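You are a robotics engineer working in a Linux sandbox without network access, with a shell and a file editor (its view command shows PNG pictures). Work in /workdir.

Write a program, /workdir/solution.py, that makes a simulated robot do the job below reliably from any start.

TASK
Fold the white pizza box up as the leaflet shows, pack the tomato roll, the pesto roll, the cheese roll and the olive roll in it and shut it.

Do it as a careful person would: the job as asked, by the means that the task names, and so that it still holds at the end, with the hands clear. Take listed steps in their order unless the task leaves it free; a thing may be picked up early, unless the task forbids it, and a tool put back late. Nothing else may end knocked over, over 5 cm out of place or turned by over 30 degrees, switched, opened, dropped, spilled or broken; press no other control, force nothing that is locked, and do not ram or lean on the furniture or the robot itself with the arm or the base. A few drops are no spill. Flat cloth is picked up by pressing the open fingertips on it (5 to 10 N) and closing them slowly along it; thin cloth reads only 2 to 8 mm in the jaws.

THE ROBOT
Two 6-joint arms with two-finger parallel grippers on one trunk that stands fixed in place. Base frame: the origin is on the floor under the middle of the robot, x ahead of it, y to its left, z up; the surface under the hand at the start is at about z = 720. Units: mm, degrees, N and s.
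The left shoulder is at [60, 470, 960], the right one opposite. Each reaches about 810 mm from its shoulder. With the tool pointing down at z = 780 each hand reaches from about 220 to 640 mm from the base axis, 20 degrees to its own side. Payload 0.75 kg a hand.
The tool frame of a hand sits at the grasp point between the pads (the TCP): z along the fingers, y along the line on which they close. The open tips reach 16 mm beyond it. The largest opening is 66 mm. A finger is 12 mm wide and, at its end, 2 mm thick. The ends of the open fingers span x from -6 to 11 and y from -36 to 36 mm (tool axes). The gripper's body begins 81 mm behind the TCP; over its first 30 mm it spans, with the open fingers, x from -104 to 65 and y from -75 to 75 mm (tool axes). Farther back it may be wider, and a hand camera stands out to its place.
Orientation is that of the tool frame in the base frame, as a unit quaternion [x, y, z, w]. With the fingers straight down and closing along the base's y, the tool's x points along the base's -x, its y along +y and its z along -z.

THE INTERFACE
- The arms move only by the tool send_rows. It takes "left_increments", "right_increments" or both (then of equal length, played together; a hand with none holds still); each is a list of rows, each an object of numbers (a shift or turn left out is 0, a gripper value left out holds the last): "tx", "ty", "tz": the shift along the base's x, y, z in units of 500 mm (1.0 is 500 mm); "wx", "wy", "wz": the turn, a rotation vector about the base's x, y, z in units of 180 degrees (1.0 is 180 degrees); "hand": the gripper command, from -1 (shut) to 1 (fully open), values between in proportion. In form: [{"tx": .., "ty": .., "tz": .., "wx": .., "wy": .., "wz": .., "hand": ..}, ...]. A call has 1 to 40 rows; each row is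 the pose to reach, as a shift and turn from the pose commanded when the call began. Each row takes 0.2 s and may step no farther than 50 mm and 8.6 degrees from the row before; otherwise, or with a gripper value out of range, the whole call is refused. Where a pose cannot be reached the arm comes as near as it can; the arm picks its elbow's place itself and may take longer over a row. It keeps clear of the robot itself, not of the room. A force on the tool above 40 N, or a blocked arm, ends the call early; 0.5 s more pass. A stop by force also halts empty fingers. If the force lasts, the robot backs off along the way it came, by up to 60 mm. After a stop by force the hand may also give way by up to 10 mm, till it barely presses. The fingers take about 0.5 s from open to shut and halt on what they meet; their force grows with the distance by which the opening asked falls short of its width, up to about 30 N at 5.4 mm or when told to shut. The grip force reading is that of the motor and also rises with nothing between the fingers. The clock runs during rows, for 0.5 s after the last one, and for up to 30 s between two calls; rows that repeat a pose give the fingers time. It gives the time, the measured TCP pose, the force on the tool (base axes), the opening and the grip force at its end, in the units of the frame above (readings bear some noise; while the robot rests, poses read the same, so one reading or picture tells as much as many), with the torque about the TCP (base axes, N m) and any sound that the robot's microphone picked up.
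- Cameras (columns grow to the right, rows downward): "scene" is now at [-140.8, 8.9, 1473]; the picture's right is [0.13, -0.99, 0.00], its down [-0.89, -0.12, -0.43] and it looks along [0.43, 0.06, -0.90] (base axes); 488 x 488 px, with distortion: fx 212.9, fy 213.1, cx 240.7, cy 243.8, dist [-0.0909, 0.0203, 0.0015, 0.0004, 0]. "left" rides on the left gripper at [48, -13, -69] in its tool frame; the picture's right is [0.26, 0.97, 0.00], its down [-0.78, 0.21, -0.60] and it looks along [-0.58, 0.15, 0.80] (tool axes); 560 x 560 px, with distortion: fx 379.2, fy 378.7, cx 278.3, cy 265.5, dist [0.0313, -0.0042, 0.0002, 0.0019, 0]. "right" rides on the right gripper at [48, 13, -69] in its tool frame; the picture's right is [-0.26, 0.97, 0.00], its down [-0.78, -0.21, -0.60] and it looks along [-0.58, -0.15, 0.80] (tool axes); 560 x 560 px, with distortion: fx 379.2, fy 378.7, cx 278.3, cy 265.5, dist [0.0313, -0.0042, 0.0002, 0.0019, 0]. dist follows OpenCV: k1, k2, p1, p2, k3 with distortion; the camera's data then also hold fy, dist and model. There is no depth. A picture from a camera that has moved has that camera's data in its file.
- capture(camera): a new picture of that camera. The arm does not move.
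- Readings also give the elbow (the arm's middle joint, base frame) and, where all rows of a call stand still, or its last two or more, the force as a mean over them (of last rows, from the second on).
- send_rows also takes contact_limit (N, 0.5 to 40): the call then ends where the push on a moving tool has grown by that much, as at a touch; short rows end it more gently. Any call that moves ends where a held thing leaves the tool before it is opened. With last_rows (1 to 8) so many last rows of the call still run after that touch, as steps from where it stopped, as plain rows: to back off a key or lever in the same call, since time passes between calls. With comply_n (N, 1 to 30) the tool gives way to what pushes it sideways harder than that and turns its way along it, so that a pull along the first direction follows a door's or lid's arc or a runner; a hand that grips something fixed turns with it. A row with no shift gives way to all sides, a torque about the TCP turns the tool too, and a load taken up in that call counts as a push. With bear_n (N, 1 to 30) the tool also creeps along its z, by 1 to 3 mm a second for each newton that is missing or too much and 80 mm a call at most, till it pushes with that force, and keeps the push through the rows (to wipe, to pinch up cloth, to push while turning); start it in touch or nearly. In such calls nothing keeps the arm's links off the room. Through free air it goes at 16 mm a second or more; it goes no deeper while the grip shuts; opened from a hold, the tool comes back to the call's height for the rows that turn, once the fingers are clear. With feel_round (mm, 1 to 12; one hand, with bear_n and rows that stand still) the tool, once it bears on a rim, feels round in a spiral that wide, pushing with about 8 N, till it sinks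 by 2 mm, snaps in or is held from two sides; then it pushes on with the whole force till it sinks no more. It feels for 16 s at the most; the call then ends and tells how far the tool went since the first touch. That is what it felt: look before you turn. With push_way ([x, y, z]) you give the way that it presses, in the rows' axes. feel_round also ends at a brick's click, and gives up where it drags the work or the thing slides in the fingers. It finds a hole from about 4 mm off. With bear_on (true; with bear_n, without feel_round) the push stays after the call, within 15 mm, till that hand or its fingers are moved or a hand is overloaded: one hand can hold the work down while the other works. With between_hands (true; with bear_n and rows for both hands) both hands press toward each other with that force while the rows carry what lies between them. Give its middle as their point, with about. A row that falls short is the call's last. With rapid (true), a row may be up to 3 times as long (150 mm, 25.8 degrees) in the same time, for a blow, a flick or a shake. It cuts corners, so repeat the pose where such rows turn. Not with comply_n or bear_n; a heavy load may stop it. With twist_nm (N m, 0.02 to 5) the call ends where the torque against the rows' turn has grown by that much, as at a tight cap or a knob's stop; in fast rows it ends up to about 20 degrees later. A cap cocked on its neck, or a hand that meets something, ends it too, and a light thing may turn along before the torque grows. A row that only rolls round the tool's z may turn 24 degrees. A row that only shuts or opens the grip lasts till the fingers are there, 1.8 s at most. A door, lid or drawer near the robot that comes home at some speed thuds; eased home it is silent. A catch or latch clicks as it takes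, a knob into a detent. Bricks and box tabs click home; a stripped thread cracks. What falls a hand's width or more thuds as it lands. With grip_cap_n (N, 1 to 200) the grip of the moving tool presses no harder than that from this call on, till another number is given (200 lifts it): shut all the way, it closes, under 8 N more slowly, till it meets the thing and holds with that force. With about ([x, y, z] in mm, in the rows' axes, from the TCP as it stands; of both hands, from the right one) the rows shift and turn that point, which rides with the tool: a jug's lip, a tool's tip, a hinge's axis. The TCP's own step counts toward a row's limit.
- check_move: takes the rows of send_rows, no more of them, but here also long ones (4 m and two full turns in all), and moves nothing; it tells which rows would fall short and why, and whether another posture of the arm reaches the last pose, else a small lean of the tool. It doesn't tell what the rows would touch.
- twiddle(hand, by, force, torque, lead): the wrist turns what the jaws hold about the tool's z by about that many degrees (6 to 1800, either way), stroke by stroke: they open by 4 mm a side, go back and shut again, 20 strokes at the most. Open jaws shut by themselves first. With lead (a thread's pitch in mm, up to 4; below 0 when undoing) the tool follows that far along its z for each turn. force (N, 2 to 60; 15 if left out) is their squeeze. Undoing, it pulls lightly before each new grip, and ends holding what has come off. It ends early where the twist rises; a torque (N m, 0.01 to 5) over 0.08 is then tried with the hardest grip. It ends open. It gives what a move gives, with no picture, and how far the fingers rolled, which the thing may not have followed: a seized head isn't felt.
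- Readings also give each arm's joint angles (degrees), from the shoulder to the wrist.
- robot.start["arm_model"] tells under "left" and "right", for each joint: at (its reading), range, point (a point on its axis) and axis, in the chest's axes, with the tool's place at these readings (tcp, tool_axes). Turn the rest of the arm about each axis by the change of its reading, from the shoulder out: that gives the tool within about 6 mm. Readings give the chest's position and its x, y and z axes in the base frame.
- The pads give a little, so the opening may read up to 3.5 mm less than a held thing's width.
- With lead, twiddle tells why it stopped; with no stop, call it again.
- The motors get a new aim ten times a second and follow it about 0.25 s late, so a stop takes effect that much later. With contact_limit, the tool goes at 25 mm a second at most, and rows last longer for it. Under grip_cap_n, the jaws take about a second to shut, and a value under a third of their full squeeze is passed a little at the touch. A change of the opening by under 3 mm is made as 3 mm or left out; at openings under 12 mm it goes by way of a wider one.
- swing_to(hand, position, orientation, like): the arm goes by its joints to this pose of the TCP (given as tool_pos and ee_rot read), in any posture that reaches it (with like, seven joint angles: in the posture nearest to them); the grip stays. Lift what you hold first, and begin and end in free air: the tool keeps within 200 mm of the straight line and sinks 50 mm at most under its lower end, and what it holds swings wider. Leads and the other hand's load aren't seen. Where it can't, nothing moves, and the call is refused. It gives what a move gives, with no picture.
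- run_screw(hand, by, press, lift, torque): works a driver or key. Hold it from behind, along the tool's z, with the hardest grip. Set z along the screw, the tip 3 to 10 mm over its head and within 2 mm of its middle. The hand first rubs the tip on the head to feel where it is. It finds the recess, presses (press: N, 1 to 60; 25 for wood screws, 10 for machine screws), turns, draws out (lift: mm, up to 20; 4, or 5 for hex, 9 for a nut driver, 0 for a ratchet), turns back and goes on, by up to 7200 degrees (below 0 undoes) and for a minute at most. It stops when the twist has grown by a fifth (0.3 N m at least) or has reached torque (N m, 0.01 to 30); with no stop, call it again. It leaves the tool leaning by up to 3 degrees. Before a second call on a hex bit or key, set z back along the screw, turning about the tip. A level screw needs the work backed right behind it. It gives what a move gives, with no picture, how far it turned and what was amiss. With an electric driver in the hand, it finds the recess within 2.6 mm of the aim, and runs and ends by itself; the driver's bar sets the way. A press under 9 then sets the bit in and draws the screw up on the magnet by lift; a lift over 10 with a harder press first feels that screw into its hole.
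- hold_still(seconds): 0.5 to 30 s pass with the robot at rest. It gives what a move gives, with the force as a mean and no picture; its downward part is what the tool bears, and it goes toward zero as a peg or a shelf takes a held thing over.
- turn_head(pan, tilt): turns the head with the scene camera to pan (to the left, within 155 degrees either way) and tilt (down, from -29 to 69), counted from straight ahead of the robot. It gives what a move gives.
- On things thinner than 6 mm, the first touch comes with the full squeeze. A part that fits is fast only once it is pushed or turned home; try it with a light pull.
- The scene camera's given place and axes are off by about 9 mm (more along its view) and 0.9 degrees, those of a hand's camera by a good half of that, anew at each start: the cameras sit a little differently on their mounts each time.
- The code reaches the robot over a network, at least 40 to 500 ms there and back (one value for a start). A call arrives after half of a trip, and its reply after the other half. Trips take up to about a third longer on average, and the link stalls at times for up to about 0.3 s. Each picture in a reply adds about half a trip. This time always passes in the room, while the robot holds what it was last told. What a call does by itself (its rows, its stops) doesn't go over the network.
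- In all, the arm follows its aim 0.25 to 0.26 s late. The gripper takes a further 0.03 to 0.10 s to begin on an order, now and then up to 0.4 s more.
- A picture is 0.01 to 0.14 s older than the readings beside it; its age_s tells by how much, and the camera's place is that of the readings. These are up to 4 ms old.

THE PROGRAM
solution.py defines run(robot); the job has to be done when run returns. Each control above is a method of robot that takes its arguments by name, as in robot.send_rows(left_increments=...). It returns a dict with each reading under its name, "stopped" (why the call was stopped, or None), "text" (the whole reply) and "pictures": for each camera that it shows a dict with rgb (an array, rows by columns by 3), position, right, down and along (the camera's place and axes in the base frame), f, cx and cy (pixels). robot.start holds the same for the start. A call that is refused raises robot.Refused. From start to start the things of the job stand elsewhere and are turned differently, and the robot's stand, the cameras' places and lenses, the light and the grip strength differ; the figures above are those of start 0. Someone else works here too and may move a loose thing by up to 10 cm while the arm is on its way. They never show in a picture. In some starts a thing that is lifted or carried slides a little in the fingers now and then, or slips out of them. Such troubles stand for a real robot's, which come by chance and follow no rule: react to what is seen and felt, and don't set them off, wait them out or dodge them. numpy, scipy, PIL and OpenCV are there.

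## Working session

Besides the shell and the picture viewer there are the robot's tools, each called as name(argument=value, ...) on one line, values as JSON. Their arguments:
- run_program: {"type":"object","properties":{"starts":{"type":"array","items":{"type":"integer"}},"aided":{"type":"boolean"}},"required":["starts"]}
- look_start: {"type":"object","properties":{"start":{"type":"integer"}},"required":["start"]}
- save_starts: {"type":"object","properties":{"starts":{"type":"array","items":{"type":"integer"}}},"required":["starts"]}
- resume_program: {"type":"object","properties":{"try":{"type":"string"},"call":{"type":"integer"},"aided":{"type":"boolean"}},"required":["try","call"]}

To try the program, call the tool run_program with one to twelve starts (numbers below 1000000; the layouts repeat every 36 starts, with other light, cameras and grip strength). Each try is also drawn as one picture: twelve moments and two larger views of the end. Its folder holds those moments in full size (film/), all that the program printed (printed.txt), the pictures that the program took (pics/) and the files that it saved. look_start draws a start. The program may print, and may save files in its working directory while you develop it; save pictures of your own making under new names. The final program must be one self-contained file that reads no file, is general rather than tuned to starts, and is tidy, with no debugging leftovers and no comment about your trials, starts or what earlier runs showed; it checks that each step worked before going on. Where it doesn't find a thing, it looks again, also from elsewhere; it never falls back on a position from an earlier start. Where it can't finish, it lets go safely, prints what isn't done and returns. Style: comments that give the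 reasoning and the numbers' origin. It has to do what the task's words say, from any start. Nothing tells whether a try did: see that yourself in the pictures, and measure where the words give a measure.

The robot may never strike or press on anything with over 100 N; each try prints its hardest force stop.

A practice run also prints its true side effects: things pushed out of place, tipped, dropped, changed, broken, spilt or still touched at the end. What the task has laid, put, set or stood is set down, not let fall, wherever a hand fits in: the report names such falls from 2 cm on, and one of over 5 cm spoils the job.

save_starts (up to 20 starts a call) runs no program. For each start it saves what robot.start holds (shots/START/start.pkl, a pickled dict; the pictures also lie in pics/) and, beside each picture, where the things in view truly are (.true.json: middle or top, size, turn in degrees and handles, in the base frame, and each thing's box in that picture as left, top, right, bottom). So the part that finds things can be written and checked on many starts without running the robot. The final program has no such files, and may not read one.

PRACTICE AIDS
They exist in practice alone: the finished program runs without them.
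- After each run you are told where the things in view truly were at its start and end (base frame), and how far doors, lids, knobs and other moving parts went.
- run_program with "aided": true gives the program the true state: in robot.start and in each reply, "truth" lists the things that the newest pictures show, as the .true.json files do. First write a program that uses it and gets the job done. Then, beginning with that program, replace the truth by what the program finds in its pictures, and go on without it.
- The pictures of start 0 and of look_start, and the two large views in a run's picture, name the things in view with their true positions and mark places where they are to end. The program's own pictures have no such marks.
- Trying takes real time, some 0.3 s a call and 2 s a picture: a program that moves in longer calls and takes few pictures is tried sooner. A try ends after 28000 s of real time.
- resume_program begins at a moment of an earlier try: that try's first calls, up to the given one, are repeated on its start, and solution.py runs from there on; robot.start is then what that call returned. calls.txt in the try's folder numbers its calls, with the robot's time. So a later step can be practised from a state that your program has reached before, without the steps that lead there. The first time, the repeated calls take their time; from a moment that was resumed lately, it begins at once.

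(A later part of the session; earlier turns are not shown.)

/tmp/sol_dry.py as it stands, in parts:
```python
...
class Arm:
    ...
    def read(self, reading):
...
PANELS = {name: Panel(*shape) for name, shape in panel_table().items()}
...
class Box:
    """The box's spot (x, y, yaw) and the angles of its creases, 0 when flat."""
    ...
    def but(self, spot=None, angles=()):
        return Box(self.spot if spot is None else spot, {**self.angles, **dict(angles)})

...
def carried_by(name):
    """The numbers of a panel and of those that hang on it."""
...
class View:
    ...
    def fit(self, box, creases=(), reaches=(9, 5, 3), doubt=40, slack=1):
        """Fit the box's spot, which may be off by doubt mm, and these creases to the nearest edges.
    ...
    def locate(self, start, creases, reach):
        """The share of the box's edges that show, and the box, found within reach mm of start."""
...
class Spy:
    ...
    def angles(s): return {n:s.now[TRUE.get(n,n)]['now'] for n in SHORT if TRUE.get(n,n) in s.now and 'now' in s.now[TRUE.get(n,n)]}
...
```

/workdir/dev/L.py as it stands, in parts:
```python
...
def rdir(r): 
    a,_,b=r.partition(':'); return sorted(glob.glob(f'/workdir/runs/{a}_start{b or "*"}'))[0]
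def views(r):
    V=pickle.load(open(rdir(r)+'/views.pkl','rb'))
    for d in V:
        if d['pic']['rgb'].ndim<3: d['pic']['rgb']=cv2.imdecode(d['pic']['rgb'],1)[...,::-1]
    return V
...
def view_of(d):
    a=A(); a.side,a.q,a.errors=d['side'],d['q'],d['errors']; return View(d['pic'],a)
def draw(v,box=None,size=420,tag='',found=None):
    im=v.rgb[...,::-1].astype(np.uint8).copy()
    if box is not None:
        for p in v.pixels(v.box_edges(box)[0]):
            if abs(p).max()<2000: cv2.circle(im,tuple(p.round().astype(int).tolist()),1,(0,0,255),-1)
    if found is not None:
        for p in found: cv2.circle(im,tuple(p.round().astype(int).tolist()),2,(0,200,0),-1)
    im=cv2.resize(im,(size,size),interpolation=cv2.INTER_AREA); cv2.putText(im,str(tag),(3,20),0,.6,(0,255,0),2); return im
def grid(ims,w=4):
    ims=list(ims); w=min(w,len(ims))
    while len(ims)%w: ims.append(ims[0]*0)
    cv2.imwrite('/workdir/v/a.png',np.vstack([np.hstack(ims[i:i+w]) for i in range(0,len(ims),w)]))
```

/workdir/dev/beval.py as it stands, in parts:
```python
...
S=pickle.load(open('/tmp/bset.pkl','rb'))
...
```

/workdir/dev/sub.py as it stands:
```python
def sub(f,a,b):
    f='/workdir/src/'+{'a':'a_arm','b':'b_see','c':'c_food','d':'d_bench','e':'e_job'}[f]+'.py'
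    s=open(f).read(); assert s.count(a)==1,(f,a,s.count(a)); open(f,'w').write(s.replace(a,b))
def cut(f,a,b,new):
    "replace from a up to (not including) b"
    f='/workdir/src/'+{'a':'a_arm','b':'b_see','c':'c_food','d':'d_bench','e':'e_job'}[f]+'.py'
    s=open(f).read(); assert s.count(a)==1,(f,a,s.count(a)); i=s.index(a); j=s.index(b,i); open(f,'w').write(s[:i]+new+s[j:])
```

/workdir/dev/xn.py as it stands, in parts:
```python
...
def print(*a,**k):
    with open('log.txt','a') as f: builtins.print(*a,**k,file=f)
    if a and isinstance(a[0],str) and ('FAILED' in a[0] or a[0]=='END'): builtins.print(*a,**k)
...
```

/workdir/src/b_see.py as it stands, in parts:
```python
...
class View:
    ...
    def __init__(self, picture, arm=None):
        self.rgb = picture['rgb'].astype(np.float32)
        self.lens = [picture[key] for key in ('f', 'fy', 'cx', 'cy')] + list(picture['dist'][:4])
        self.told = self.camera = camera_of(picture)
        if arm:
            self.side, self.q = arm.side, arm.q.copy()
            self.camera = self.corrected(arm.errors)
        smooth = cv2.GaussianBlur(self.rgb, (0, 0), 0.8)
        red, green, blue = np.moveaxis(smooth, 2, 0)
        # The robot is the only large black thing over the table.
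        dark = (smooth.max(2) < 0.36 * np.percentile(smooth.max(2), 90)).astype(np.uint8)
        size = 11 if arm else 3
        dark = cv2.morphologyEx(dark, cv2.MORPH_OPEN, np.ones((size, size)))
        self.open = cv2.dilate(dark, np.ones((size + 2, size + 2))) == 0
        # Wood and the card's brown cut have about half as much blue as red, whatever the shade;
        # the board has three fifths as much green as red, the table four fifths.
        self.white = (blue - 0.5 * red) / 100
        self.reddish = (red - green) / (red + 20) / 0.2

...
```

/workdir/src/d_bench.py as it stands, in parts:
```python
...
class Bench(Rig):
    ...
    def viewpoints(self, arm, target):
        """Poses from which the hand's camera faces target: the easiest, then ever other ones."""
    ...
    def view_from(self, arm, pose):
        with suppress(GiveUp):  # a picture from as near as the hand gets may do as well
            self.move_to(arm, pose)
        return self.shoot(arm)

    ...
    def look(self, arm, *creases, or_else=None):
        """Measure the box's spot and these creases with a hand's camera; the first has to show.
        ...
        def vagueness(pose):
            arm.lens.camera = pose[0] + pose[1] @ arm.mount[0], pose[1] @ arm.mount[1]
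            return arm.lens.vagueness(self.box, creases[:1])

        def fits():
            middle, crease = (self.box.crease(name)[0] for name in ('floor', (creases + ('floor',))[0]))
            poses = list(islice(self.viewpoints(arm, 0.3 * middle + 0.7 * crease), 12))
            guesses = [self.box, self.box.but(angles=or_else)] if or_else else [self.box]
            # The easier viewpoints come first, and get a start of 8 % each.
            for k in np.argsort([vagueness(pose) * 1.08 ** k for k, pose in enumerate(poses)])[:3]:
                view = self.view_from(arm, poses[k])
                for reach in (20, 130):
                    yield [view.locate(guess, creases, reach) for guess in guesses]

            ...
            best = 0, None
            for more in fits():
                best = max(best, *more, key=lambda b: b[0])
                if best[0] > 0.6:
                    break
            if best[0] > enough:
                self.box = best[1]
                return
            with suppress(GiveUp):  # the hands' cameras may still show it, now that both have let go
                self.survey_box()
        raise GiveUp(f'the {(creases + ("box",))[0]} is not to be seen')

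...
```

```bash
cd /workdir && cat dev/rig.py | head -120; cat > /tmp/a.py <<'E'
exec(open('/workdir/dev/L.py').read())
V=views('124:3046')
print(V[0].keys())
for i,d in enumerate(V): print(i,{k:(v if k in('n','side','why','tag','ck') else None) for k,v in d.items() if k in ('n','side','why','tag','ck')},end='; ')
E
python3 /tmp/a.py
```

```text
# ===== dev harness
import pickle,os,sys,glob,time,traceback
np.set_printoptions(precision=1,suppress=True,linewidth=200)
DRY=os.getcwd()=='/tmp/dry'
TRUE={'near side':'left side','far side':'right side','near front ear':'left front ear','far front ear':'right front ear','near back ear':'left back ear','far back ear':'right back ear','near wing':'left lid wing','far wing':'right lid wing'}
SHORT={n:''.join(w[0] for w in n.split()).upper() for n in PANELS if n!='floor'}; SHORT.update({'far wing':'FWG','near wing':'NWG'})
class Spy:
    def __init__(s,robot,n=0):
        s.r=robot; s.start=robot.start; s.Refused=robot.Refused; s.n=n; s.T={}; s.now={}; s.note(robot.start); s.views=[]; s.clock=0; s.calls=[]
    def note(s,r):
        s.last=r; s.clock=r.get('clock',getattr(s,'clock',0))
        if 'truth' in r:
            t=r['truth']; t=t['things'] if isinstance(t,dict) else t
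            s.now={x['name'].replace('white pizza box','').strip():x for x in t}; s.T.update(s.now)
    def __getattr__(s,k):
        f=getattr(s.r,k)
        def g(**kw):
            r=f(**kw); s.n+=1; s.note(r)
            s.calls.append((s.n,k,sys._getframe(1).f_code.co_name,[x.name for x in traceback.extract_stack()][-7:-1],{a:b for a,b in r.items() if a not in('pictures','truth')},{a:(t.get('now'),t.get('centre'),t.get('yaw')) for a,t in s.now.items()}))
            snd=[l for l in r['text'].split('\n') if 'heard' in l or 'approached as far' in l]
            if snd or r['stopped']: print('  !',s.n,[x.name for x in traceback.extract_stack() if x.name not in('send','play','go','g','<module>')][-2:],(r['stopped'] or '')[:60],[l[:60] for l in snd])
            return r
        return g
    def angles(s): return {n:s.now[TRUE.get(n,n)]['now'] for n in SHORT if TRUE.get(n,n) in s.now and 'now' in s.now[TRUE.get(n,n)]}
    def state(s):
        b=s.now.get('')
        return (f"{b['centre'][:2]} y{b['yaw']:.0f} " if b else '')+' '.join(f'{SHORT[n]}{a:.0f}' for n,a in s.angles().items() if abs(a)>.5)
def watch(cls,name,after):
    f=getattr(cls,name)
    def g(self,*a,**k):
        r=f(self,*a,**k); after(self,r,*a); return r
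    g.__name__=name; setattr(cls,name,g)
def _shot(job,view,arm):
    s=job.robot; s.views.append(dict(n=s.n,side=arm.side,q=arm.q.copy(),errors=arm.errors.copy(),spot=job.box.spot,angles=job.box.angles,board=job.board,truth=s.now,pic=dict(s.last['pictures'][arm.side],rgb=cv2.imencode('.jpg',np.ascontiguousarray(s.last['pictures'][arm.side]['rgb'][...,::-1]),[cv2.IMWRITE_JPEG_QUALITY,97,cv2.IMWRITE_JPEG_SAMPLING_FACTOR,cv2.IMWRITE_JPEG_SAMPLING_FACTOR_444])[1]),why=[x.name for x in traceback.extract_stack()][-6:-2]))
def _look(job,r,arm,*creases):
    s=job.robot; A=s.angles(); b=s.now.get(''); d=job.box.spot-[*b['centre'][:2],b['yaw']] if b else job.box.spot
    print(f" {s.n}look{arm.side[0]} {d.round().astype(int)}",*[f"{SHORT[n]}{job.box.angles[n]:.0f}/{A.get(n,np.nan):.0f}" for n in creases],end=';')
    if not DRY: save(job)
def _op(name):
    def f(job,r,*a):
        s=job.robot; F=[np.linalg.norm(c[4][h+'_contact_force']) for c in s.calls[-14:] if name in c[3] and 'left_contact_force' in c[4] for h in ('left','right')]
        m=[c[5].get(TRUE.get(a[0],a[0]),[0])[0] or 0 for c in s.calls[-9:]] if a and isinstance(a[0],str) else []
        print(f' {name}'+(f'(F{max(F):.0f}'+(f' max{max(m):.0f}' if m else '')+')' if F else ''),end='')
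    return f
watch(Bench,'shoot',_shot); watch(Bench,'look',_look)
watch(Bench,'calibrate',lambda job,r,arm:print(f' {job.robot.n}cal',arm.errors[:6],job.box.spot,end=';'))
watch(Bench,'find_table_edge',lambda job,r:print(' edge',job.edge,end=';'))
watch(Bench,'look_at_board',lambda job,r:print(f' {job.robot.n}board',job.board.round(),job.robot.now.get('serving board',{}).get('centre','')[:2],end=';'))
for _n in ('nip','sweep','bend','roll_front','seat_front','lift_lid','move_roll','close_lid'): watch(Job,_n,_op(_n))
for _n in ('drag_box','carry_by_side','survey_box','survey_board','drag_board'): watch(Bench,_n,_op(_n))
def save(job):
    s=job.robot; job.robot=None
    state=dict(job.__dict__,arms=None,**{a.side:dict({k:v for k,v in a.__dict__.items() if k!='other'},lens={k:v for k,v in a.lens.__dict__.items() if k in('lens','open')}) for a in job.arms},box=(job.box.spot,job.box.angles))
    job.robot=s; pickle.dump(state,open(f'ck_{s.n}.pkl','wb'))
def load(robot,run,n):
    job=Job.__new__(Job); st=pickle.load(open(glob.glob(f'/workdir/runs/{run}*')[0]+f'/ck_{n}.pkl','rb')); job.__dict__=st
    for h in ('left','right'): a=Arm.__new__(Arm); a.__dict__=st[h]; setattr(job,h,a)
    for h in ('left','right'):
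        a=st[h]; v=View.__new__(View)
        if hasattr(a,'lens'): v.__dict__=a.lens
        else:
            V=[d for d in pickle.load(open(glob.glob(f'/workdir/runs/064_start{run.split("start")[1]}')[0]+'/views.pkl','rb')) if d['side']==h][:7]; v=View(V[0]['pic'],a)
            for d in V: v.open|=View(d['pic'],a).open
            c,ax=camera_of(V[0]['pic']); p,t=forward(h,V[0]['q']); a.mount=t.T@(c-p),t.T@ax
        a.lens=v
    job.arms=job.left,job.right; job.left.other,job.right.other=job.right,job.left; job.box=Box(*st['box']); job.robot=Spy(robot,n); return job
def drive(job,steps):
    s=job.robot
    try:
        for step in steps:
            job.stage=step.__name__; step(); job.done=step.__name__; save(job); print(f'\n== {step.__name__} ck{s.n} t{s.clock:.0f} {s.state() if VERBOSE else ""}')
        for arm in job.arms: job.withdraw(arm)
        print('END',s.state())
    except Exception as e:
        print('\nFAILED',s.n,repr(e),[f'{x.name}:{x.lineno}' for x in traceback.extract_tb(e.__traceback__)][1:],s.state())
    finally:
        if not DRY: pickle.dump(s.views,open('views.pkl','wb')); pickle.dump(s.calls,open('calls.pkl','wb'))
VERBOSE=False
def run(robot):
    job=load(robot,*RESUME) if RESUME else Job(Spy(robot))
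    steps=list(job.steps()); names=[f.__name__ for f in steps]
    first=0 if not RESUME else names.index(job.stage)+(job.stage==job.done) if job.stage in names else 2
    drive(job,steps[first:names.index(LAST)+1 if LAST else None])
dict_keys(['n', 'side', 'q', 'errors', 'spot', 'angles', 'board', 'truth', 'pic', 'why'])
0 {'n': 8, 'side': 'left', 'why': ['g', 'calibrate', '<genexpr>', 'view_from']}; 1 {'n': 10, 'side': 'left', 'why': ['g', 'calibrate', '<genexpr>', 'view_from']}; 2 {'n': 12, 'side': 'left', 'why': ['g', 'calibrate', '<genexpr>', 'view_from']}; 3 {'n': 14, 'side': 'left', 'why': ['g', 'calibrate', '<genexpr>', 'view_from']}; 4 {'n': 16, 'side': 'left', 'why': ['g', 'calibrate', '<genexpr>', 'view_from']}; 5 {'n': 18, 'side': 'left', 'why': ['g', 'calibrate', '<genexpr>', 'view_from']}; 6 {'n': 20, 'side': 'left', 'why': ['g', 'calibrate', '<genexpr>', 'view_from']}; 7 {'n': 23, 'side': 'right', 'why': ['g', 'calibrate', '<genexpr>', 'view_from']}; 8 {'n': 25, 'side': 'right', 'why': ['g', 'calibrate', '<genexpr>', 'view_from']}; 9 {'n': 27, 'side': 'right', 'why': ['g', 'calibrate', '<genexpr>', 'view_from']}; 10 {'n': 31, 'side': 'right', 'why': ['g', 'calibrate', '<genexpr>', 'view_from']}; 11 {'n': 33, 'side': 'right', 'why': ['g', 'calibrate', '<genexpr>', 'view_from']}; 12 {'n': 35, 'side': 'right', 'why': ['g', 'calibrate', '<genexpr>', 'view_from']}; 13 {'n': 37, 'side': 'right', 'why': ['g', 'calibrate', '<genexpr>', 'view_from']}; 14 {'n': 41, 'side': 'right', 'why': ['g', 'look_at_board', '<genexpr>', 'view_from']}; 15 {'n': 43, 'side': 'right', 'why': ['g', 'look_at_board', '<genexpr>', 'view_from']}; 16 {'n': 46, 'side': 'right', 'why': ['make_room', 'slide_board', 'g', 'drag_board']}; 17 {'n': 48, 'side': 'right', 'why': ['make_room', 'slide_board',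 'g', 'drag_board']}; 18 {'n': 57, 'side': 'right', 'why': ['g', 'look_at_board', '<genexpr>', 'view_from']}; 19 {'n': 60, 'side': 'left', 'why': ['g', 'look', 'fits', 'view_from']}; 20 {'n': 63, 'side': 'left', 'why': ['g', 'drag_box', 'land', 'hover']}; 21 {'n': 71, 'side': 'left', 'why': ['g', 'look', 'fits', 'view_from']}; 22 {'n': 74, 'side': 'left', 'why': ['g', 'drag_box', 'land', 'hover']}; 23 {'n': 82, 'side': 'left', 'why': ['g', 'look', 'fits', 'view_from']}; 24 {'n': 84, 'side': 'left', 'why': ['g', 'nip', 'land', 'hover']}; 25 {'n': 98, 'side': 'left', 'why': ['g', 'look', 'fits', 'view_from']}; 26 {'n': 100, 'side': 'right', 'why': ['sweep', 'hold', 'land', 'hover']}; 27 {'n': 106, 'side': 'left', 'why': ['fold', 'g', 'sweep', 'hover']}; 28 {'n': 121, 'side': 'left', 'why': ['g', 'look', 'fits', 'view_from']}; 29 {'n': 126, 'side': 'left', 'why': ['g', 'carry_by_side', 'pinch', 'hover']}; 30 {'n': 133, 'side': 'left', 'why': ['g', 'look', 'fits', 'view_from']}; 31 {'n': 135, 'side': 'left', 'why': ['g', 'nip', 'land', 'hover']}; 32 {'n': 149, 'side': 'left', 'why': ['g', 'look', 'fits', 'view_from']}; 33 {'n': 152, 'side': 'left', 'why': ['g', 'carry_by_side', 'pinch', 'hover']}; 34 {'n': 159, 'side': 'left', 'why': ['g', 'look', 'fits', 'view_from']}; 35 {'n': 161, 'side': 'right', 'why': ['sweep', 'hold', 'land', 'hover']}; 36 {'n': 167, 'side': 'left', 'why': ['fold', 'g', 'sweep', 'hover']}; 37 {'n': 182, 'side': 'left', 'why': ['g', 'look', 'fits', 'view_from']}; 38 {'n': 184, 'side': 'left', 'why': ['fold', 'g', 'sweep', 'hover']}; 39 {'n': 186, 'side': 'left', 'why': ['g', 'look', 'fits', 'view_from']}; 40 {'n': 202, 'side': 'left', 'why': ['g', 'look', 'fits', 'view_from']}; 41 {'n': 204, 'side': 'left', 'why': ['fold', 'g', 'sweep', 'hover']}; 42 {'n':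 206, 'side': 'left', 'why': ['g', 'look', 'fits', 'view_from']}; 43 {'n': 222, 'side': 'left', 'why': ['g', 'look', 'fits', 'view_from']}; 44 {'n': 224, 'side': 'left', 'why': ['fold', 'g', 'sweep', 'hover']}; 45 {'n': 226, 'side': 'left', 'why': ['g', 'look', 'fits', 'view_from']}; 46 {'n': 242, 'side': 'left', 'why': ['g', 'look', 'fits', 'view_from']}; 47 {'n': 244, 'side': 'left', 'why': ['fold', 'g', 'sweep', 'hover']}; 48 {'n': 246, 'side': 'left', 'why': ['g', 'look', 'fits', 'view_from']}; 49 {'n': 262, 'side': 'left', 'why': ['g', 'look', 'fits', 'view_from']}; 50 {'n': 264, 'side': 'left', 'why': ['fold', 'g', 'sweep', 'hover']}; 51 {'n': 266, 'side': 'left', 'why': ['g', 'look', 'fits', 'view_from']}; 52 {'n': 282, 'side': 'left', 'why': ['g', 'look', 'fits', 'view_from']}; 53 {'n': 284, 'side': 'left', 'why': ['fold', 'g', 'sweep', 'hover']}; 54 {'n': 286, 'side': 'left', 'why': ['g', 'look', 'fits', 'view_from']}; 55 {'n': 302, 'side': 'left', 'why': ['g', 'look', 'fits', 'view_from']}; 56 {'n': 304, 'side': 'left', 'why': ['fold', 'g', 'sweep', 'hover']}; 57 {'n': 306, 'side': 'left', 'why': ['g', 'look', 'fits', 'view_from']}; 58 {'n': 322, 'side': 'left', 'why': ['g', 'look', 'fits', 'view_from']}; 59 {'n': 324, 'side': 'left', 'why': ['fold', 'g', 'sweep', 'hover']}; 60 {'n': 326, 'side': 'left', 'why': ['g', 'look', 'fits', 'view_from']}; 61 {'n': 342, 'side': 'left', 'why': ['g', 'look', 'fits', 'view_from']}; 62 {'n': 344, 'side': 'left', 'why': ['fold', 'g', 'sweep', 'hover']}; 63 {'n': 346, 'side': 'left', 'why': ['g', 'look', 'fits', 'view_from']}; 64 {'n': 362, 'side': 'left', 'why': ['g', 'look', 'fits', 'view_from']}; 65 {'n': 364, 'side': 'left', 'why': ['fold', 'g', 'sweep', 'hover']}; 66 {'n': 366, 'side': 'left', 'why': ['g', 'look', 'fits',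 'view_from']}; 67 {'n': 382, 'side': 'left', 'why': ['g', 'look', 'fits', 'view_from']}; 
```

```bash
cd /workdir && cat > /tmp/a.py <<'E'
exec(open('/workdir/dev/L.py').read())
V=views('124:3046')
ims=[]
for i in (32,37):
    d=V[i]; v=view_of(d)
    for ang in (17,64):
        b=Box(d['spot'],{**d['angles'],'near side':ang,'near front ear':0,'near back ear':0})
        b2,(_,f,_),(fo,so)=v.fit(b,('near side',))
        p=carried_by('near side')
        print(i,ang,b2.angles['near side'],fo.sum(),so.sum(),fo[p],so[p])
        ims.append(draw(v,b2,560,f'{i} {ang}',f))
grid(ims,2)
E
python3 /tmp/a.py
```

```text
32 17 19.9656713649184 131 170 [0 1 1] [0 1 3]
32 64 63.87298889810666 225 268 [36  4  8] [36  5 13]
37 17 18.518142247977476 111 138 [0 1 1] [0 1 1]
37 64 64.32177761799012 201 237 [34  4  8] [36  5 13]
```

View /workdir/v/a.png

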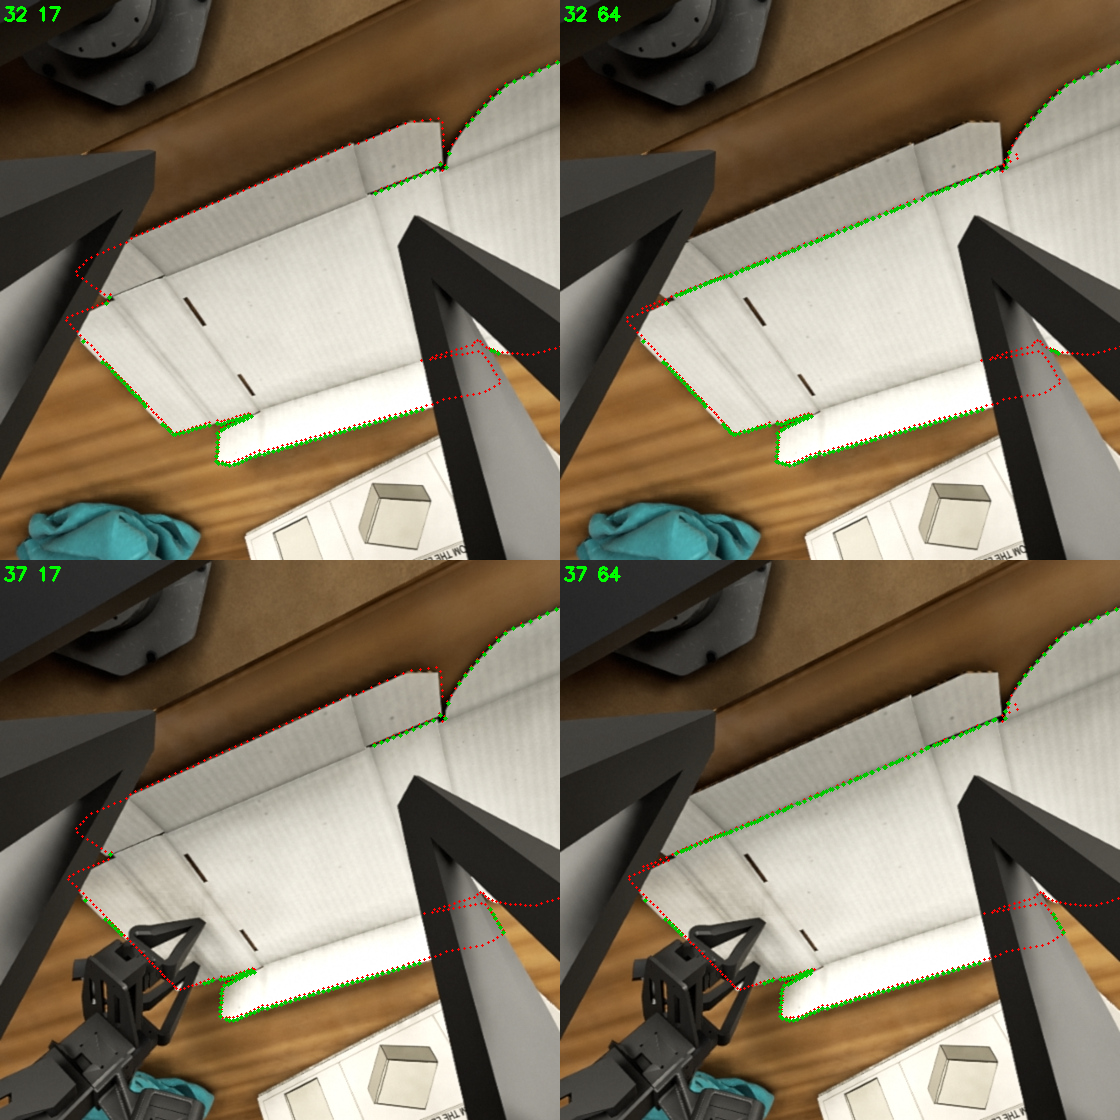

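```bash
cd /workdir && cat dev/leval.py dev/lset.py | cut -c1-240; ls -la /tmp/*.pkl dev/*.pkl 2>/dev/null; ls -d runs/*/views.pkl | sed 's/_start.*//' | sort | uniq -c | tail -22 | tr '\n' ' '; grep -n "\.open" src/*.py | cut -c1-140
```

```text
exec(open('/workdir/dev/L.py').read())
if len(sys.argv)>1: exec(open(sys.argv[1]).read())
from multiprocessing import Pool
cv2.setNumThreads(1)
SHORT={n:''.join(w[0] for w in n.split()).upper() for n in PANELS if n!='floor'}; SHORT.update({'far wing':'FWG','near wing':'NWG'})
S=[d for d in pickle.load(open('/tmp/lset.pkl','rb')) if d['creases']]
def one(d):
    v=view_of(d); sh,b=v.locate(Box(d['spot'],d['angles']),tuple(d['creases']),20)
    return sh,{n:(round(b.angles[n]),d['tang'].get(n)) for n in d['creases']}
with Pool(2) as p: R=p.map(one,S)
print(len(S),'rejected',[(d['run'],d['n'],round(float(r[0]),2)) for d,r in zip(S,R) if r[0]<=.6])
print(*[f"{d['run']}/{d['n']}:{SHORT[n]}{a}/{t:.0f}" for d,r in zip(S,R) if r[0]>.6 for n,(a,t) in r[1].items() if t is not None and abs(a-t)>5])
exec(open('/workdir/dev/L.py').read())
import re
SHORT={n:''.join(w[0] for w in n.split()).upper() for n in PANELS if n!='floor'}; SHORT.update({'far wing':'FWG','near wing':'NWG'})
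LONG={v:k for k,v in SHORT.items()}
S=[]; WORK={'nip','sweep','bend','roll_front','lift_lid','close_lid'}
for r in sys.argv[1:]:
    V=views(r); C=calls(r); txt=open(rdir(r)+'/printed.txt').read(); work=np.array([c[0] for c in C if WORK&set(c[3])])
    looks={int(m[1]):[LONG[x] for x in re.findall(r'([A-Z]+)-?\d+/',m[3])] for m in re.finditer(r'(\d+)look(\w) \[[^\]]*\]([^;]*);',txt)}
    for d in V:
        if d['n'] not in looks: continue
        lo=work[work<d['n']].max(initial=0)-1; hi=work[work>d['n']].min(initial=9999)+1; ang={}
        for n in SHORT:
            c=[(abs(k[0]-d['n']),k[5][TRUE.get(n,n)][0]) for k in C if lo<=k[0]<=hi and TRUE.get(n,n) in k[5] and k[5][TRUE.get(n,n)][0] is not None]
            if c: ang[n]=min(c)[1]
        b=d['truth'].get('')
        if b: S.append(dict(d,run=r,creases=looks[d['n']],tang=ang,tspot=np.array([*b['centre'][:2],b['yaw']])))
print(len(S)); pickle.dump(S,open('/tmp/lset.pkl','wb'))
-rw-r--r-- 1 agent agent     56332 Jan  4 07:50 /tmp/ab1.pkl
-rw-r--r-- 1 agent agent     54595 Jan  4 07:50 /tmp/ab2.pkl
-rw-r--r-- 1 agent agent 156882941 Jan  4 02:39 /tmp/bset.pkl
-rw-r--r-- 1 agent agent 303455320 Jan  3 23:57 /tmp/lset.pkl
-rw-r--r-- 1 agent agent  42538609 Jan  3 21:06 /tmp/rolls.pkl
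-rw-r--r-- 1 agent agent 193864677 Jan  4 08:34 /tmp/rollset.pkl
-rw-r--r-- 1 agent agent   1739234 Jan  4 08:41 /tmp/rs.pkl
-rw-r--r-- 1 agent agent    191139 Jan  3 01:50 dev/obs.pkl
      1 runs/100       1 runs/101       1 runs/102       8 runs/103       8 runs/104       1 runs/105      12 runs/106       1 runs/107       1 runs/108       1 runs/109       8 runs/111       1 runs/114       1 runs/115       1 runs/116      10 runs/117       1 runs/118      12 runs/119      12 runs/120      12 runs/121      12 runs/122       5 runs/123      12 runs/124 src/a_arm.py:211:        self.opening, self.push = WIDE, NO_PUSH
src/a_arm.py:397:        holding = {arm: (arm.goal, arm.opening, arm.push) for arm in self.arms
src/a_arm.py:401:                arm.goal, arm.opening, arm.push = path[-1]
src/a_arm.py:423:        opening, path = arm.opening if opening is None else opening, []
src/a_arm.py:430:        path, start, gap = [], arm.goal, arm.opening
src/b_see.py:184:        self.open = cv2.dilate(dark, np.ones((size + 2, size + 2))) == 0
src/b_see.py:225:        return slopes * self.open[..., None]
src/b_see.py:257:        fall = (values[:, :-2] - values[:, 2:]) * self.sample(self.open, probes[:, 1:-1])
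src/b_see.py:283:            marks = np.max(falls, 0) - 0.3 * self.sample(self.open, pixels)
src/b_see.py:315:            in_view = self.sample(self.open, pixels)
src/b_see.py:337:        j = weight * self.sample(self.open, pixels) * j
src/c_food.py:20:    spot, table = np.array([*near[:2], 0.0]), np.median(view.reddish[view.open])
src/d_bench.py:149:                arm.lens.open |= view.open  # only the fingers are dark in every picture
src/d_bench.py:270:        if arm.opening == 0:
```

```bash
cd /workdir && cat > /tmp/a.py <<'E'
exec(open('/workdir/dev/L.py').read())
# colour statistics of what the mask takes: fingers (dark in all views) versus the rest
for run in ('124','120','119'):
  for r in sorted(glob.glob(f'/workdir/runs/{run}_start*')):
    V=[d for d in views(run+':'+r.split('start')[1]) if d['side']=='left' and 'view_from' in d['why']][:30]
    vs=[view_of(d) for d in V]
    fing=~np.any([v.open for v in vs[:7]],0); fing=cv2.erode(fing.astype(np.uint8),np.ones((19,19)))>0
    A=[];B=[];worst=0
    for v in vs:
        s=cv2.GaussianBlur(v.rgb,(0,0),0.8); p=np.percentile(s.max(2),90); dark=s.max(2)<.36*p
        c=(s[...,0]-s[...,2])/p
        A.append(c[fing&dark][::7]); sh=(dark&(c>.15)).mean(); worst=max(worst,sh)
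        B.append(c[~fing&dark&(s.max(2)>.25*p)][::7])
    A=np.concatenate(A);B=np.concatenate(B)
    print(r[-4:],'finger',(100*np.percentile(A,[50,95,99.5])).round(),'other',(100*np.percentile(B,[10,30,50,70,90])).round(),round(worst,2))
E
python3 /tmp/a.py
```

```text
3041 finger [ 5.  8. 10.] other [ 6. 10. 20. 22. 23.] 0.1Traceback (most recent call last):
  File "/tmp/a.py", line 6, in <module>
    vs=[view_of(d) for d in V]
        ~~~~~~~^^^
  File "<string>", line 15, in view_of
TypeError: 'numpy.ndarray' object is not callable
```

```bash
cd /workdir && sed -i 's/\bA=\[\]/AA=[]/; s/ A\.append/ AA.append/; s/A=np.concatenate(A)/AA=np.concatenate(AA)/; s/percentile(A,/percentile(AA,/' /tmp/a.py && python3 /tmp/a.py
```

```text
3041 finger [ 5.  8. 10.] other [ 6. 10. 20. 22. 23.] 0.1
3043 finger [3. 5. 9.] other [ 4. 17. 19. 20. 24.] 0.16
3044 finger [4. 7. 9.] other [ 4. 15. 19. 20. 22.] 0.14
3046 finger [2. 4. 5.] other [ 2.  4. 17. 19. 22.] 0.08
3047 finger [ 4.  7. 10.] other [ 4.  6. 16. 20. 22.] 0.08
3049 finger [4. 7. 8.] other [ 5.  6. 12. 20. 23.] 0.05
3051 finger [ 7.  9. 10.] other [ 5.  8. 10. 14. 23.] 0.05
3052 finger [ 5.  8. 11.] other [ 6.  9. 12. 20. 24.] 0.08
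3053 finger [2. 4. 6.] other [-2. 11. 16. 17. 18.] 0.08
3055 finger [3. 6. 8.] other [ 2. 10. 18. 20. 22.] 0.09
3056 finger [4. 7. 9.] other [ 4.  5.  7. 17. 22.] 0.04
3058 finger [4. 6. 9.] other [ 4. 18. 19. 20. 21.] 0.19
2017 finger [3. 6. 8.] other [-2.  6. 14. 18. 22.] 0.04
2018 finger [4. 6. 8.] other [ 4. 14. 18. 19. 21.] 0.04
2020 finger [ 6. 10. 12.] other [ 5.  8. 10. 16. 22.] 0.05
2021 finger [3. 6. 7.] other [ 0.  4. 11. 19. 21.] 0.08
2023 finger [4. 7. 9.] other [ 4.  6. 15. 20. 22.] 0.07
2025 finger [4. 6. 9.] other [ 3.  5.  8. 18. 22.] 0.04
2026 finger [1. 3. 5.] other [-3. -0.  3. 15. 21.] 0.03
2027 finger [6. 8. 9.] other [ 6.  8. 11. 20. 22.] 0.05
2029 finger [3. 5. 8.] other [ 4. 15. 19. 20. 23.] 0.08
2030 finger [2. 4. 6.] other [-1. 14. 16. 17. 19.] 0.12
2032 finger [ 5.  7. 10.] other [ 5.  7. 12. 21. 24.] 0.05
2060 finger [4. 6. 8.] other [ 1.  4. 10. 18. 21.] 0.08
2016 finger [4. 6. 8.] other [ 3.  6. 18. 20. 21.] 0.13
2019 finger [2. 5. 8.] other [-1.  1.  7. 17. 20.] 0.04
2022 finger [4. 7. 9.] other [ 3.  8. 17. 19. 22.] 0.04
2024 finger [3. 4. 6.] other [-1.  4.  6. 15. 20.] 0.04
2028 finger [3. 5. 7.] other [ 0.  2. 11. 18. 20.] 0.06
2031 finger [5. 7. 9.] other [ 1.  3.  5. 11. 21.] 0.04
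2034 finger [3. 5. 8.] other [ 1.  4. 16. 19. 21.] 0.07
2037 finger [ 6.  9. 11.] other [ 6.  8.  9. 19. 23.] 0.07
2040 finger [3. 5. 6.] other [ 2.  3. 15. 18. 22.] 0.1
2042 finger [1. 3. 6.] other [-5.  6. 16. 17. 19.] 0.11
2046 finger [1. 4. 5.] other [-3. -1.  2. 15. 20.] 0.03
2049 finger [ 5.  8. 11.] other [ 4.  7.  9. 20. 23.] 0.07
```

```bash
cd /workdir && cat > /tmp/a.py <<'E'
exec(open('/workdir/dev/L.py').read())
ims=[]
for r,idx in (('124:3046',(32,37,36)),('124:3053',(30,50,70)),('120:2020',(30,50,70)),('119:2042',(30,48,72))):
    V=views(r)
    for i in idx:
        v=view_of(V[i]); s=cv2.GaussianBlur(v.rgb,(0,0),0.8); p=np.percentile(s.max(2),90)
        dark=((s.max(2)<.36*p)&(s[...,0]-2*s[...,2]<.04*p)).astype(np.uint8)
        dark=cv2.morphologyEx(dark,cv2.MORPH_OPEN,np.ones((11,11))); new=cv2.dilate(dark,np.ones((13,13)))==0
        v.rgb[~v.open&new]=0.6*v.rgb[~v.open&new]+[0,110,0]; v.rgb[~new]=0.8*v.rgb[~new]+[0,0,50]
        ims.append(draw(v,None,330,r[-4:]+f' {i}'))
grid(ims,4)
E
python3 /tmp/a.py
```

```text
(no output)
```

View /workdir/v/a.png

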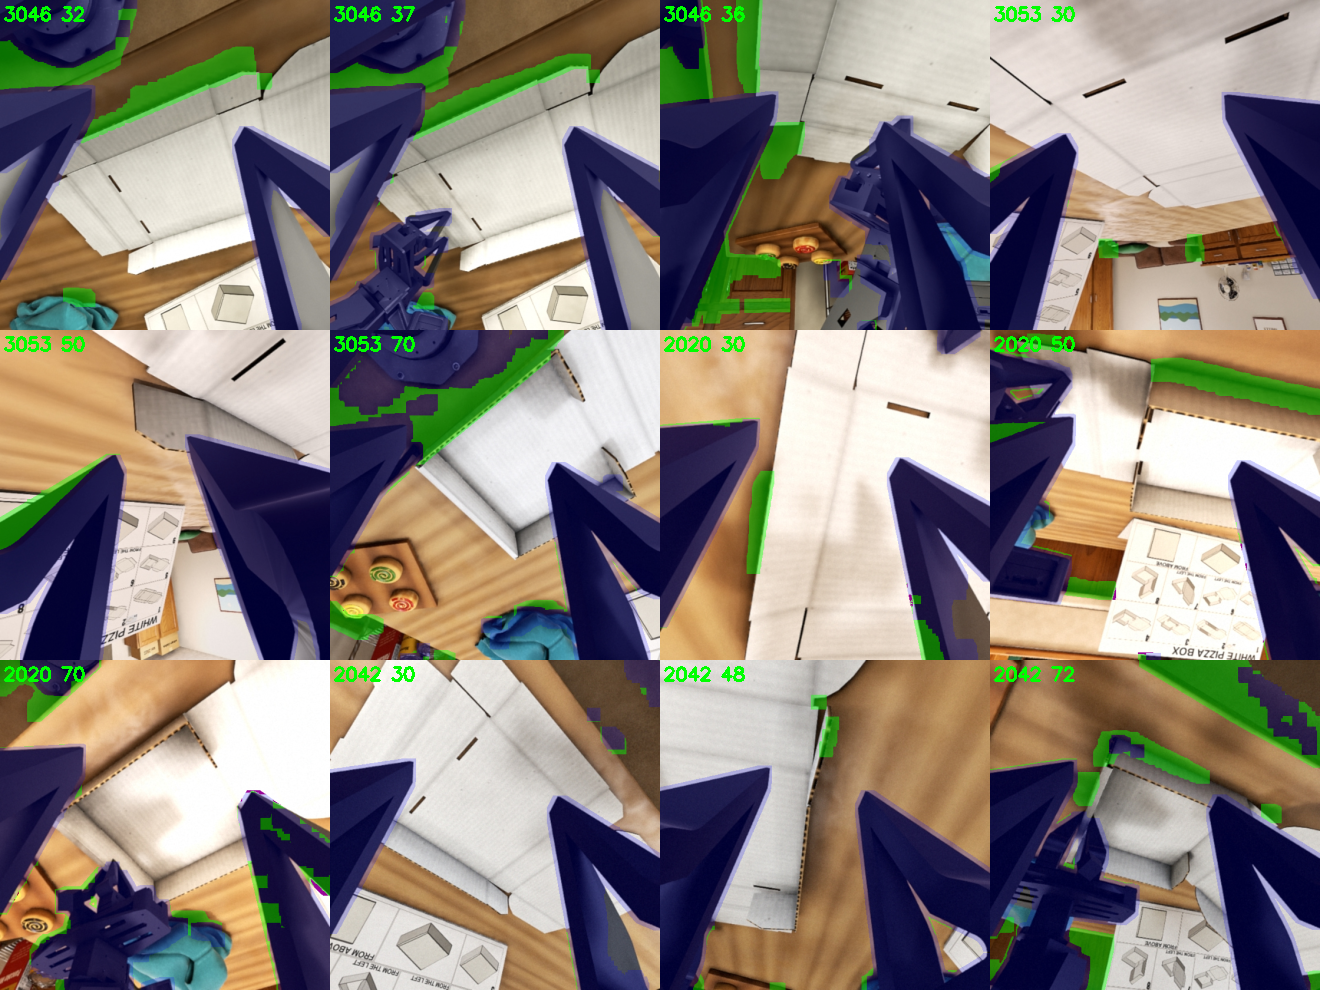

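```bash
cd /workdir && cat > /tmp/e.py <<'E'
exec(open('/workdir/dev/sub.py').read())
sub('b','''        # The robot is the only large black thing over the table.
        dark = (smooth.max(2) < 0.36 * np.percentile(smooth.max(2), 90)).astype(np.uint8)
''','''        # The robot is the only large black thing over the table. Wood in shadow is as dark, but brown.
        bright = np.percentile(smooth.max(2), 90)
        dark = ((smooth.max(2) < 0.36 * bright) & (red - 1.5 * blue < 0.08 * bright)).astype(np.uint8)
''')
cut('d','''        def fits():
''','''            with suppress(GiveUp):  # the hands' cameras''','''        def fits(enough):
            middle, crease = (self.box.crease(name)[0] for name in ('floor', first))
            poses = list(islice(self.viewpoints(arm, 0.3 * middle + 0.7 * crease), 12))
            # The easier viewpoints come first, and get a start of 8 % each.
            for k in np.argsort([vagueness(pose) * 1.08 ** k for k, pose in enumerate(poses)])[:3]:
                view = self.view_from(arm, poses[k])
                best = 0, None
                for reach in (20, 130):
                    if best[0] <= 0.6:
                        more = [view.locate(self.box.but(angles=guess), creases, reach) for guess in guesses]
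                        best = max(best, *more, key=lambda b: b[0])
                if best[0] > enough:
                    yield best[1]

        first, guesses = (creases + ('floor',))[0], [{}, or_else] if or_else else [{}]
        believed = [self.box.but(angles=guess) for guess in guesses]
        # Three fifths of the outline should show; less has to do if it stands before the white leaflet.
        for enough in (0.6, 0.5, 0.4):
            for box in fits(enough):
                if any(abs(box.angles[first] - other.angles[first]) < 20 for other in believed):
                    self.box = box
                    return
                believed.append(box)  # a shadow can pass for an edge, so a surprise has to be seen twice
''')
E
python3 /tmp/e.py; sed -n '/def look(self/,/is not to be seen/p' src/d_bench.py; awk 'length>108' src/*.py; cat dev/beval.py | cut -c1-200
cat > dev/cmpmask.py <<'E'
# old against new vision on the looks and hovers of unaided runs
import re,sys
from multiprocessing import Pool
exec(open('/workdir/dev/L.py').read()); cv2.setNumThreads(1)
OLD={}
for f in sorted(glob.glob('/workdir/dev/keep/src_124/*.py')): exec(open(f).read(),OLD)
SHORT={n:''.join(w[0] for w in n.split()).upper() for n in PANELS if n!='floor'}; SHORT.update({'far wing':'FWG','near wing':'NWG'})
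LONG={v:k for k,v in SHORT.items()}
def one(r):
    txt=open(rdir(r)+'/log.txt').read(); out=[]; S=[]
    looks={int(m[1]):[LONG[x] for x in re.findall(r'([A-Z]+)-?\d+/',m[3])] for m in re.finditer(r'(\d+)look(\w) \[[^\]]*\]([^;]*);',txt)}
    for d in views(r):
        a=A(); a.side,a.q,a.errors=d['side'],d['q'],d['errors']; b=Box(d['spot'],d['angles'])
        vs=[V(d['pic'],a) for V in (OLD['View'],View)]
        if d['n'] in looks:
            c=tuple(looks[d['n']]); (s0,b0),(s1,b1)=[v.locate(b,c,20) for v in vs]; S.append((s0,s1))
            da={SHORT[n]:(round(b0.angles[n]),round(b1.angles[n])) for n in c[:1] if abs(b0.angles[n]-b1.angles[n])>3}
            if da or abs(b0.spot-b1.spot).max()>2 or (s0>.6)!=(s1>.6): out.append(f"{d['n']}:{s0:.2f}>{s1:.2f} {b1.spot-b0.spot} {da}")
        elif d['why'][-1]=='hover':
            R=[v.fit(b,(),(14,7,4),4) for v in vs]; ok=[bool(x[2][0].sum()>max(15,.4*x[2][1].sum())) for x in R]
            if ok[0]!=ok[1] or ok[1] and abs(R[0][0].spot-R[1][0].spot).max()>2.5: out.append(f"h{d['n']} {[w for w in d['why'] if w!='g'][-3:-1]} {ok} {R[0][0].spot-b.spot}>{R[1][0].spot-b.spot}")
    return f"{r} {np.mean(S,0).round(3).tolist()} "+'; '.join(out)
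with Pool(2) as p:
    for o in p.imap(one,[run+':'+r.split('start')[1] for run in sys.argv[1:] for r in sorted(glob.glob(f'/workdir/runs/{run}_start*'))]): print(o,flush=True)
E
OMP_NUM_THREADS=1 OPENBLAS_NUM_THREADS=1 timeout 560 python3 dev/cmpmask.py 124
```

```text
    def look(self, arm, *creases, or_else=None):
        """Measure the box's spot and these creases with a hand's camera; the first has to show.

        The creases may also have the angles or_else, instead of those expected.
        """
        def vagueness(pose):
            arm.lens.camera = pose[0] + pose[1] @ arm.mount[0], pose[1] @ arm.mount[1]
            return arm.lens.vagueness(self.box, creases[:1])

        def fits(enough):
            middle, crease = (self.box.crease(name)[0] for name in ('floor', first))
            poses = list(islice(self.viewpoints(arm, 0.3 * middle + 0.7 * crease), 12))
            # The easier viewpoints come first, and get a start of 8 % each.
            for k in np.argsort([vagueness(pose) * 1.08 ** k for k, pose in enumerate(poses)])[:3]:
                view = self.view_from(arm, poses[k])
                best = 0, None
                for reach in (20, 130):
                    if best[0] <= 0.6:
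                        more = [view.locate(self.box.but(angles=guess), creases, reach) for guess in guesses]
                        best = max(best, *more, key=lambda b: b[0])
                if best[0] > enough:
                    yield best[1]

        first, guesses = (creases + ('floor',))[0], [{}, or_else] if or_else else [{}]
        believed = [self.box.but(angles=guess) for guess in guesses]
        # Three fifths of the outline should show; less has to do if it stands before the white leaflet.
        for enough in (0.6, 0.5, 0.4):
            for box in fits(enough):
                if any(abs(box.angles[first] - other.angles[first]) < 20 for other in believed):
                    self.box = box
                    return
                believed.append(box)  # a shadow can pass for an edge, so a surprise has to be seen twice
            with suppress(GiveUp):  # the hands' cameras may still show it, now that both have let go
                self.survey_box()
        raise GiveUp(f'the {(creases + ("box",))[0]} is not to be seen')
                        more = [view.locate(self.box.but(angles=guess), creases, reach) for guess in guesses]
exec(open('/workdir/dev/L.py').read())
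from multiprocessing import Pool
S=pickle.load(open('/tmp/bset.pkl','rb'))
def rect(spot,z=12):
    rim=np.vstack([(np.array([[h,t,z,1,0,0,0,1,0] for t in range(-88,89,8)],float).reshape(-1,3)@rz(k).T).reshape(-1,9) for k,h in zip(range(0,360,90),(95,100,95,100))])
    return place(spot, rim[:, :3]), rim[:, 3:6] @ rz(spot[2]).T, rim[:, 6:] @ rz(spot[2]).T
def variant(w,near,sig,gain,clip,keep):
    sc,spot=w.coarse
    img=np.clip(w.reddish,np.median(w.reddish[w.open])-clip,2.2); img=gain*(img-keep*cv2.GaussianBlur(img,(0,0),sig))
    s2,spot=max((w.search(img,rect(spot+[0,0,k]),spot+[0,0,k],70,np.arange(-3,3.1,1.5),2.5) for k in(0,90)),key=lambda b:b[0])
    return s2,spot
VAR=[None]
def one(s):
    r,v,t=s; w=view_of(v); o=[]; w.coarse=find_board(w,v['board'],140)
    for p in VAR:
        sc,sp=w.coarse if p is None else variant(w,v['board'],*p)
        o.append([sc,*(sp-t)[:2],((sp-t)[2]+45)%90-45])
    return o
R=np.array(Pool(2).map(one,S)); names=np.array([s[0] for s in S])
for i,p in enumerate(VAR):
    X=R[:,i]; e=np.zeros(len(X))
    for n in set(names): m=names==n; e[m]=np.hypot(*(X[m,1:3]-np.median(X[m,1:3],0)).T)
    a=np.hypot(*X[:,1:3].T)
    print(p,'abs',np.percentile(a,[50,90,98,100]),'rel',np.percentile(e,[50,90,98,100]),'score*100',np.percentile(X[:,0]*100,[0,2,10,50]),[f'{names[k][9:]}:{X[k,0]:.2f}' for k in np.where(a>25)[0]])
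124:3041 [0.906, 0.844] 149:0.69>0.83 [-10.3   4.    0.2] {'NS': (-4, 14)}; 577:0.75>0.83 [4.5 0.6 0.1] {}
124:3043 [0.885, 0.887] 201:0.92>0.86 [-2.2  0.9  0. ] {}; 262:0.47>0.73 [-10.9   1.3   0.1] {}; 278:0.47>0.76 [-11.1   1.4   0.2] {}
124:3044 [0.912, 0.89] 
124:3046 [0.798, 0.797] 149:0.83>0.62 [11.9 -6.7  0. ] {'NS': (64, -1)}; 182:0.82>0.84 [ 0.1 -0.9  0. ] {'NS': (64, 17)}; 186:0.72>0.73 [-0.8 -3.1  0.2] {}; 202:0.77>0.82 [-0. -1.  0.] {'NS': (64, 17)}; 206:0.74>0.74 [-0.8 -3.1  0.2] {}; 222:0.83>0.81 [ 0.2 -1.2  0. ] {'NS': (64, 17)}; 226:0.73>0.74 [-0.8 -3.1  0.2] {}; 242:0.83>0.81 [ 0. -1.  0.] {'NS': (64, 17)}; 246:0.73>0.75 [-0.8 -3.1  0.2] {}; 262:0.79>0.81 [ 0.2 -1.3  0. ] {'NS': (64, 17)}; 282:0.81>0.81 [ 0.1 -1.1  0. ] {'NS': (64, 17)}; 286:0.73>0.74 [-0.8 -3.1  0.2] {}; 302:0.79>0.81 [-0. -1. -0.] {'NS': (64, 17)}; 306:0.73>0.75 [-0.9 -3.1  0.2] {}; 322:0.80>0.82 [ 0.1 -1.1  0. ] {'NS': (64, 17)}; 326:0.73>0.73 [-0.9 -3.   0.2] {}; 342:0.81>0.82 [ 0.1 -0.8  0. ] {'NS': (64, 17)}; 362:0.83>0.81 [ 0.1 -1.3  0. ] {'NS': (64, 17)}; 382:0.80>0.81 [ 0.2 -1.   0. ] {'NS': (64, 17)}
124:3047 [0.88, 0.84] 136:0.85>0.72 [10.5 -5.8 -0.3] {'NS': (15, -4)}; h303 ['lock_front', 'roll_front'] [False, True] [-0.   1.6  0.1]>[1.1 3.7 0. ]; h510 ['close_lid', 'land'] [True, True] [ 1.8 -0.  -0.6]>[ 1.8  5.7 -0.6]
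124:3049 [0.891, 0.855] 360:0.98>0.83 [-2.5  2.3 -0.5] {}; 551:0.78>0.68 [-0.9 -5.7  0.1] {'L': (87, 94)}
124:3051 [0.872, 0.844] h338 ['lock_front', 'roll_front'] [False, True] [-0.8  2.4 -0.3]>[-2.6 -0.8 -0.4]; h565 ['close_lid', 'land'] [True, True] [ 1.1  0.  -0.3]>[ 1.2  3.1 -0.4]
124:3052 [0.898, 0.865] 
124:3053 [0.902, 0.868] 492:0.70>0.71 [0.2 0.8 0.1] {'LF': (6, 1)}
124:3055 [0.867, 0.828] 609:0.69>0.56 [0.7 0.1 0. ] {}
124:3056 [0.889, 0.846] 571:0.71>0.59 [-0.2  0.1 -0. ] {}
124:3058 [0.91, 0.889] h353 ['lock_front', 'roll_front'] [False, True] [0.4 1.6 0.3]>[1.4 3.4 0.1]; 491:0.82>0.95 [-3.6 -1.   0.4] {}; 619:0.83>0.81 [-2.3  0.4  0.3] {}
```

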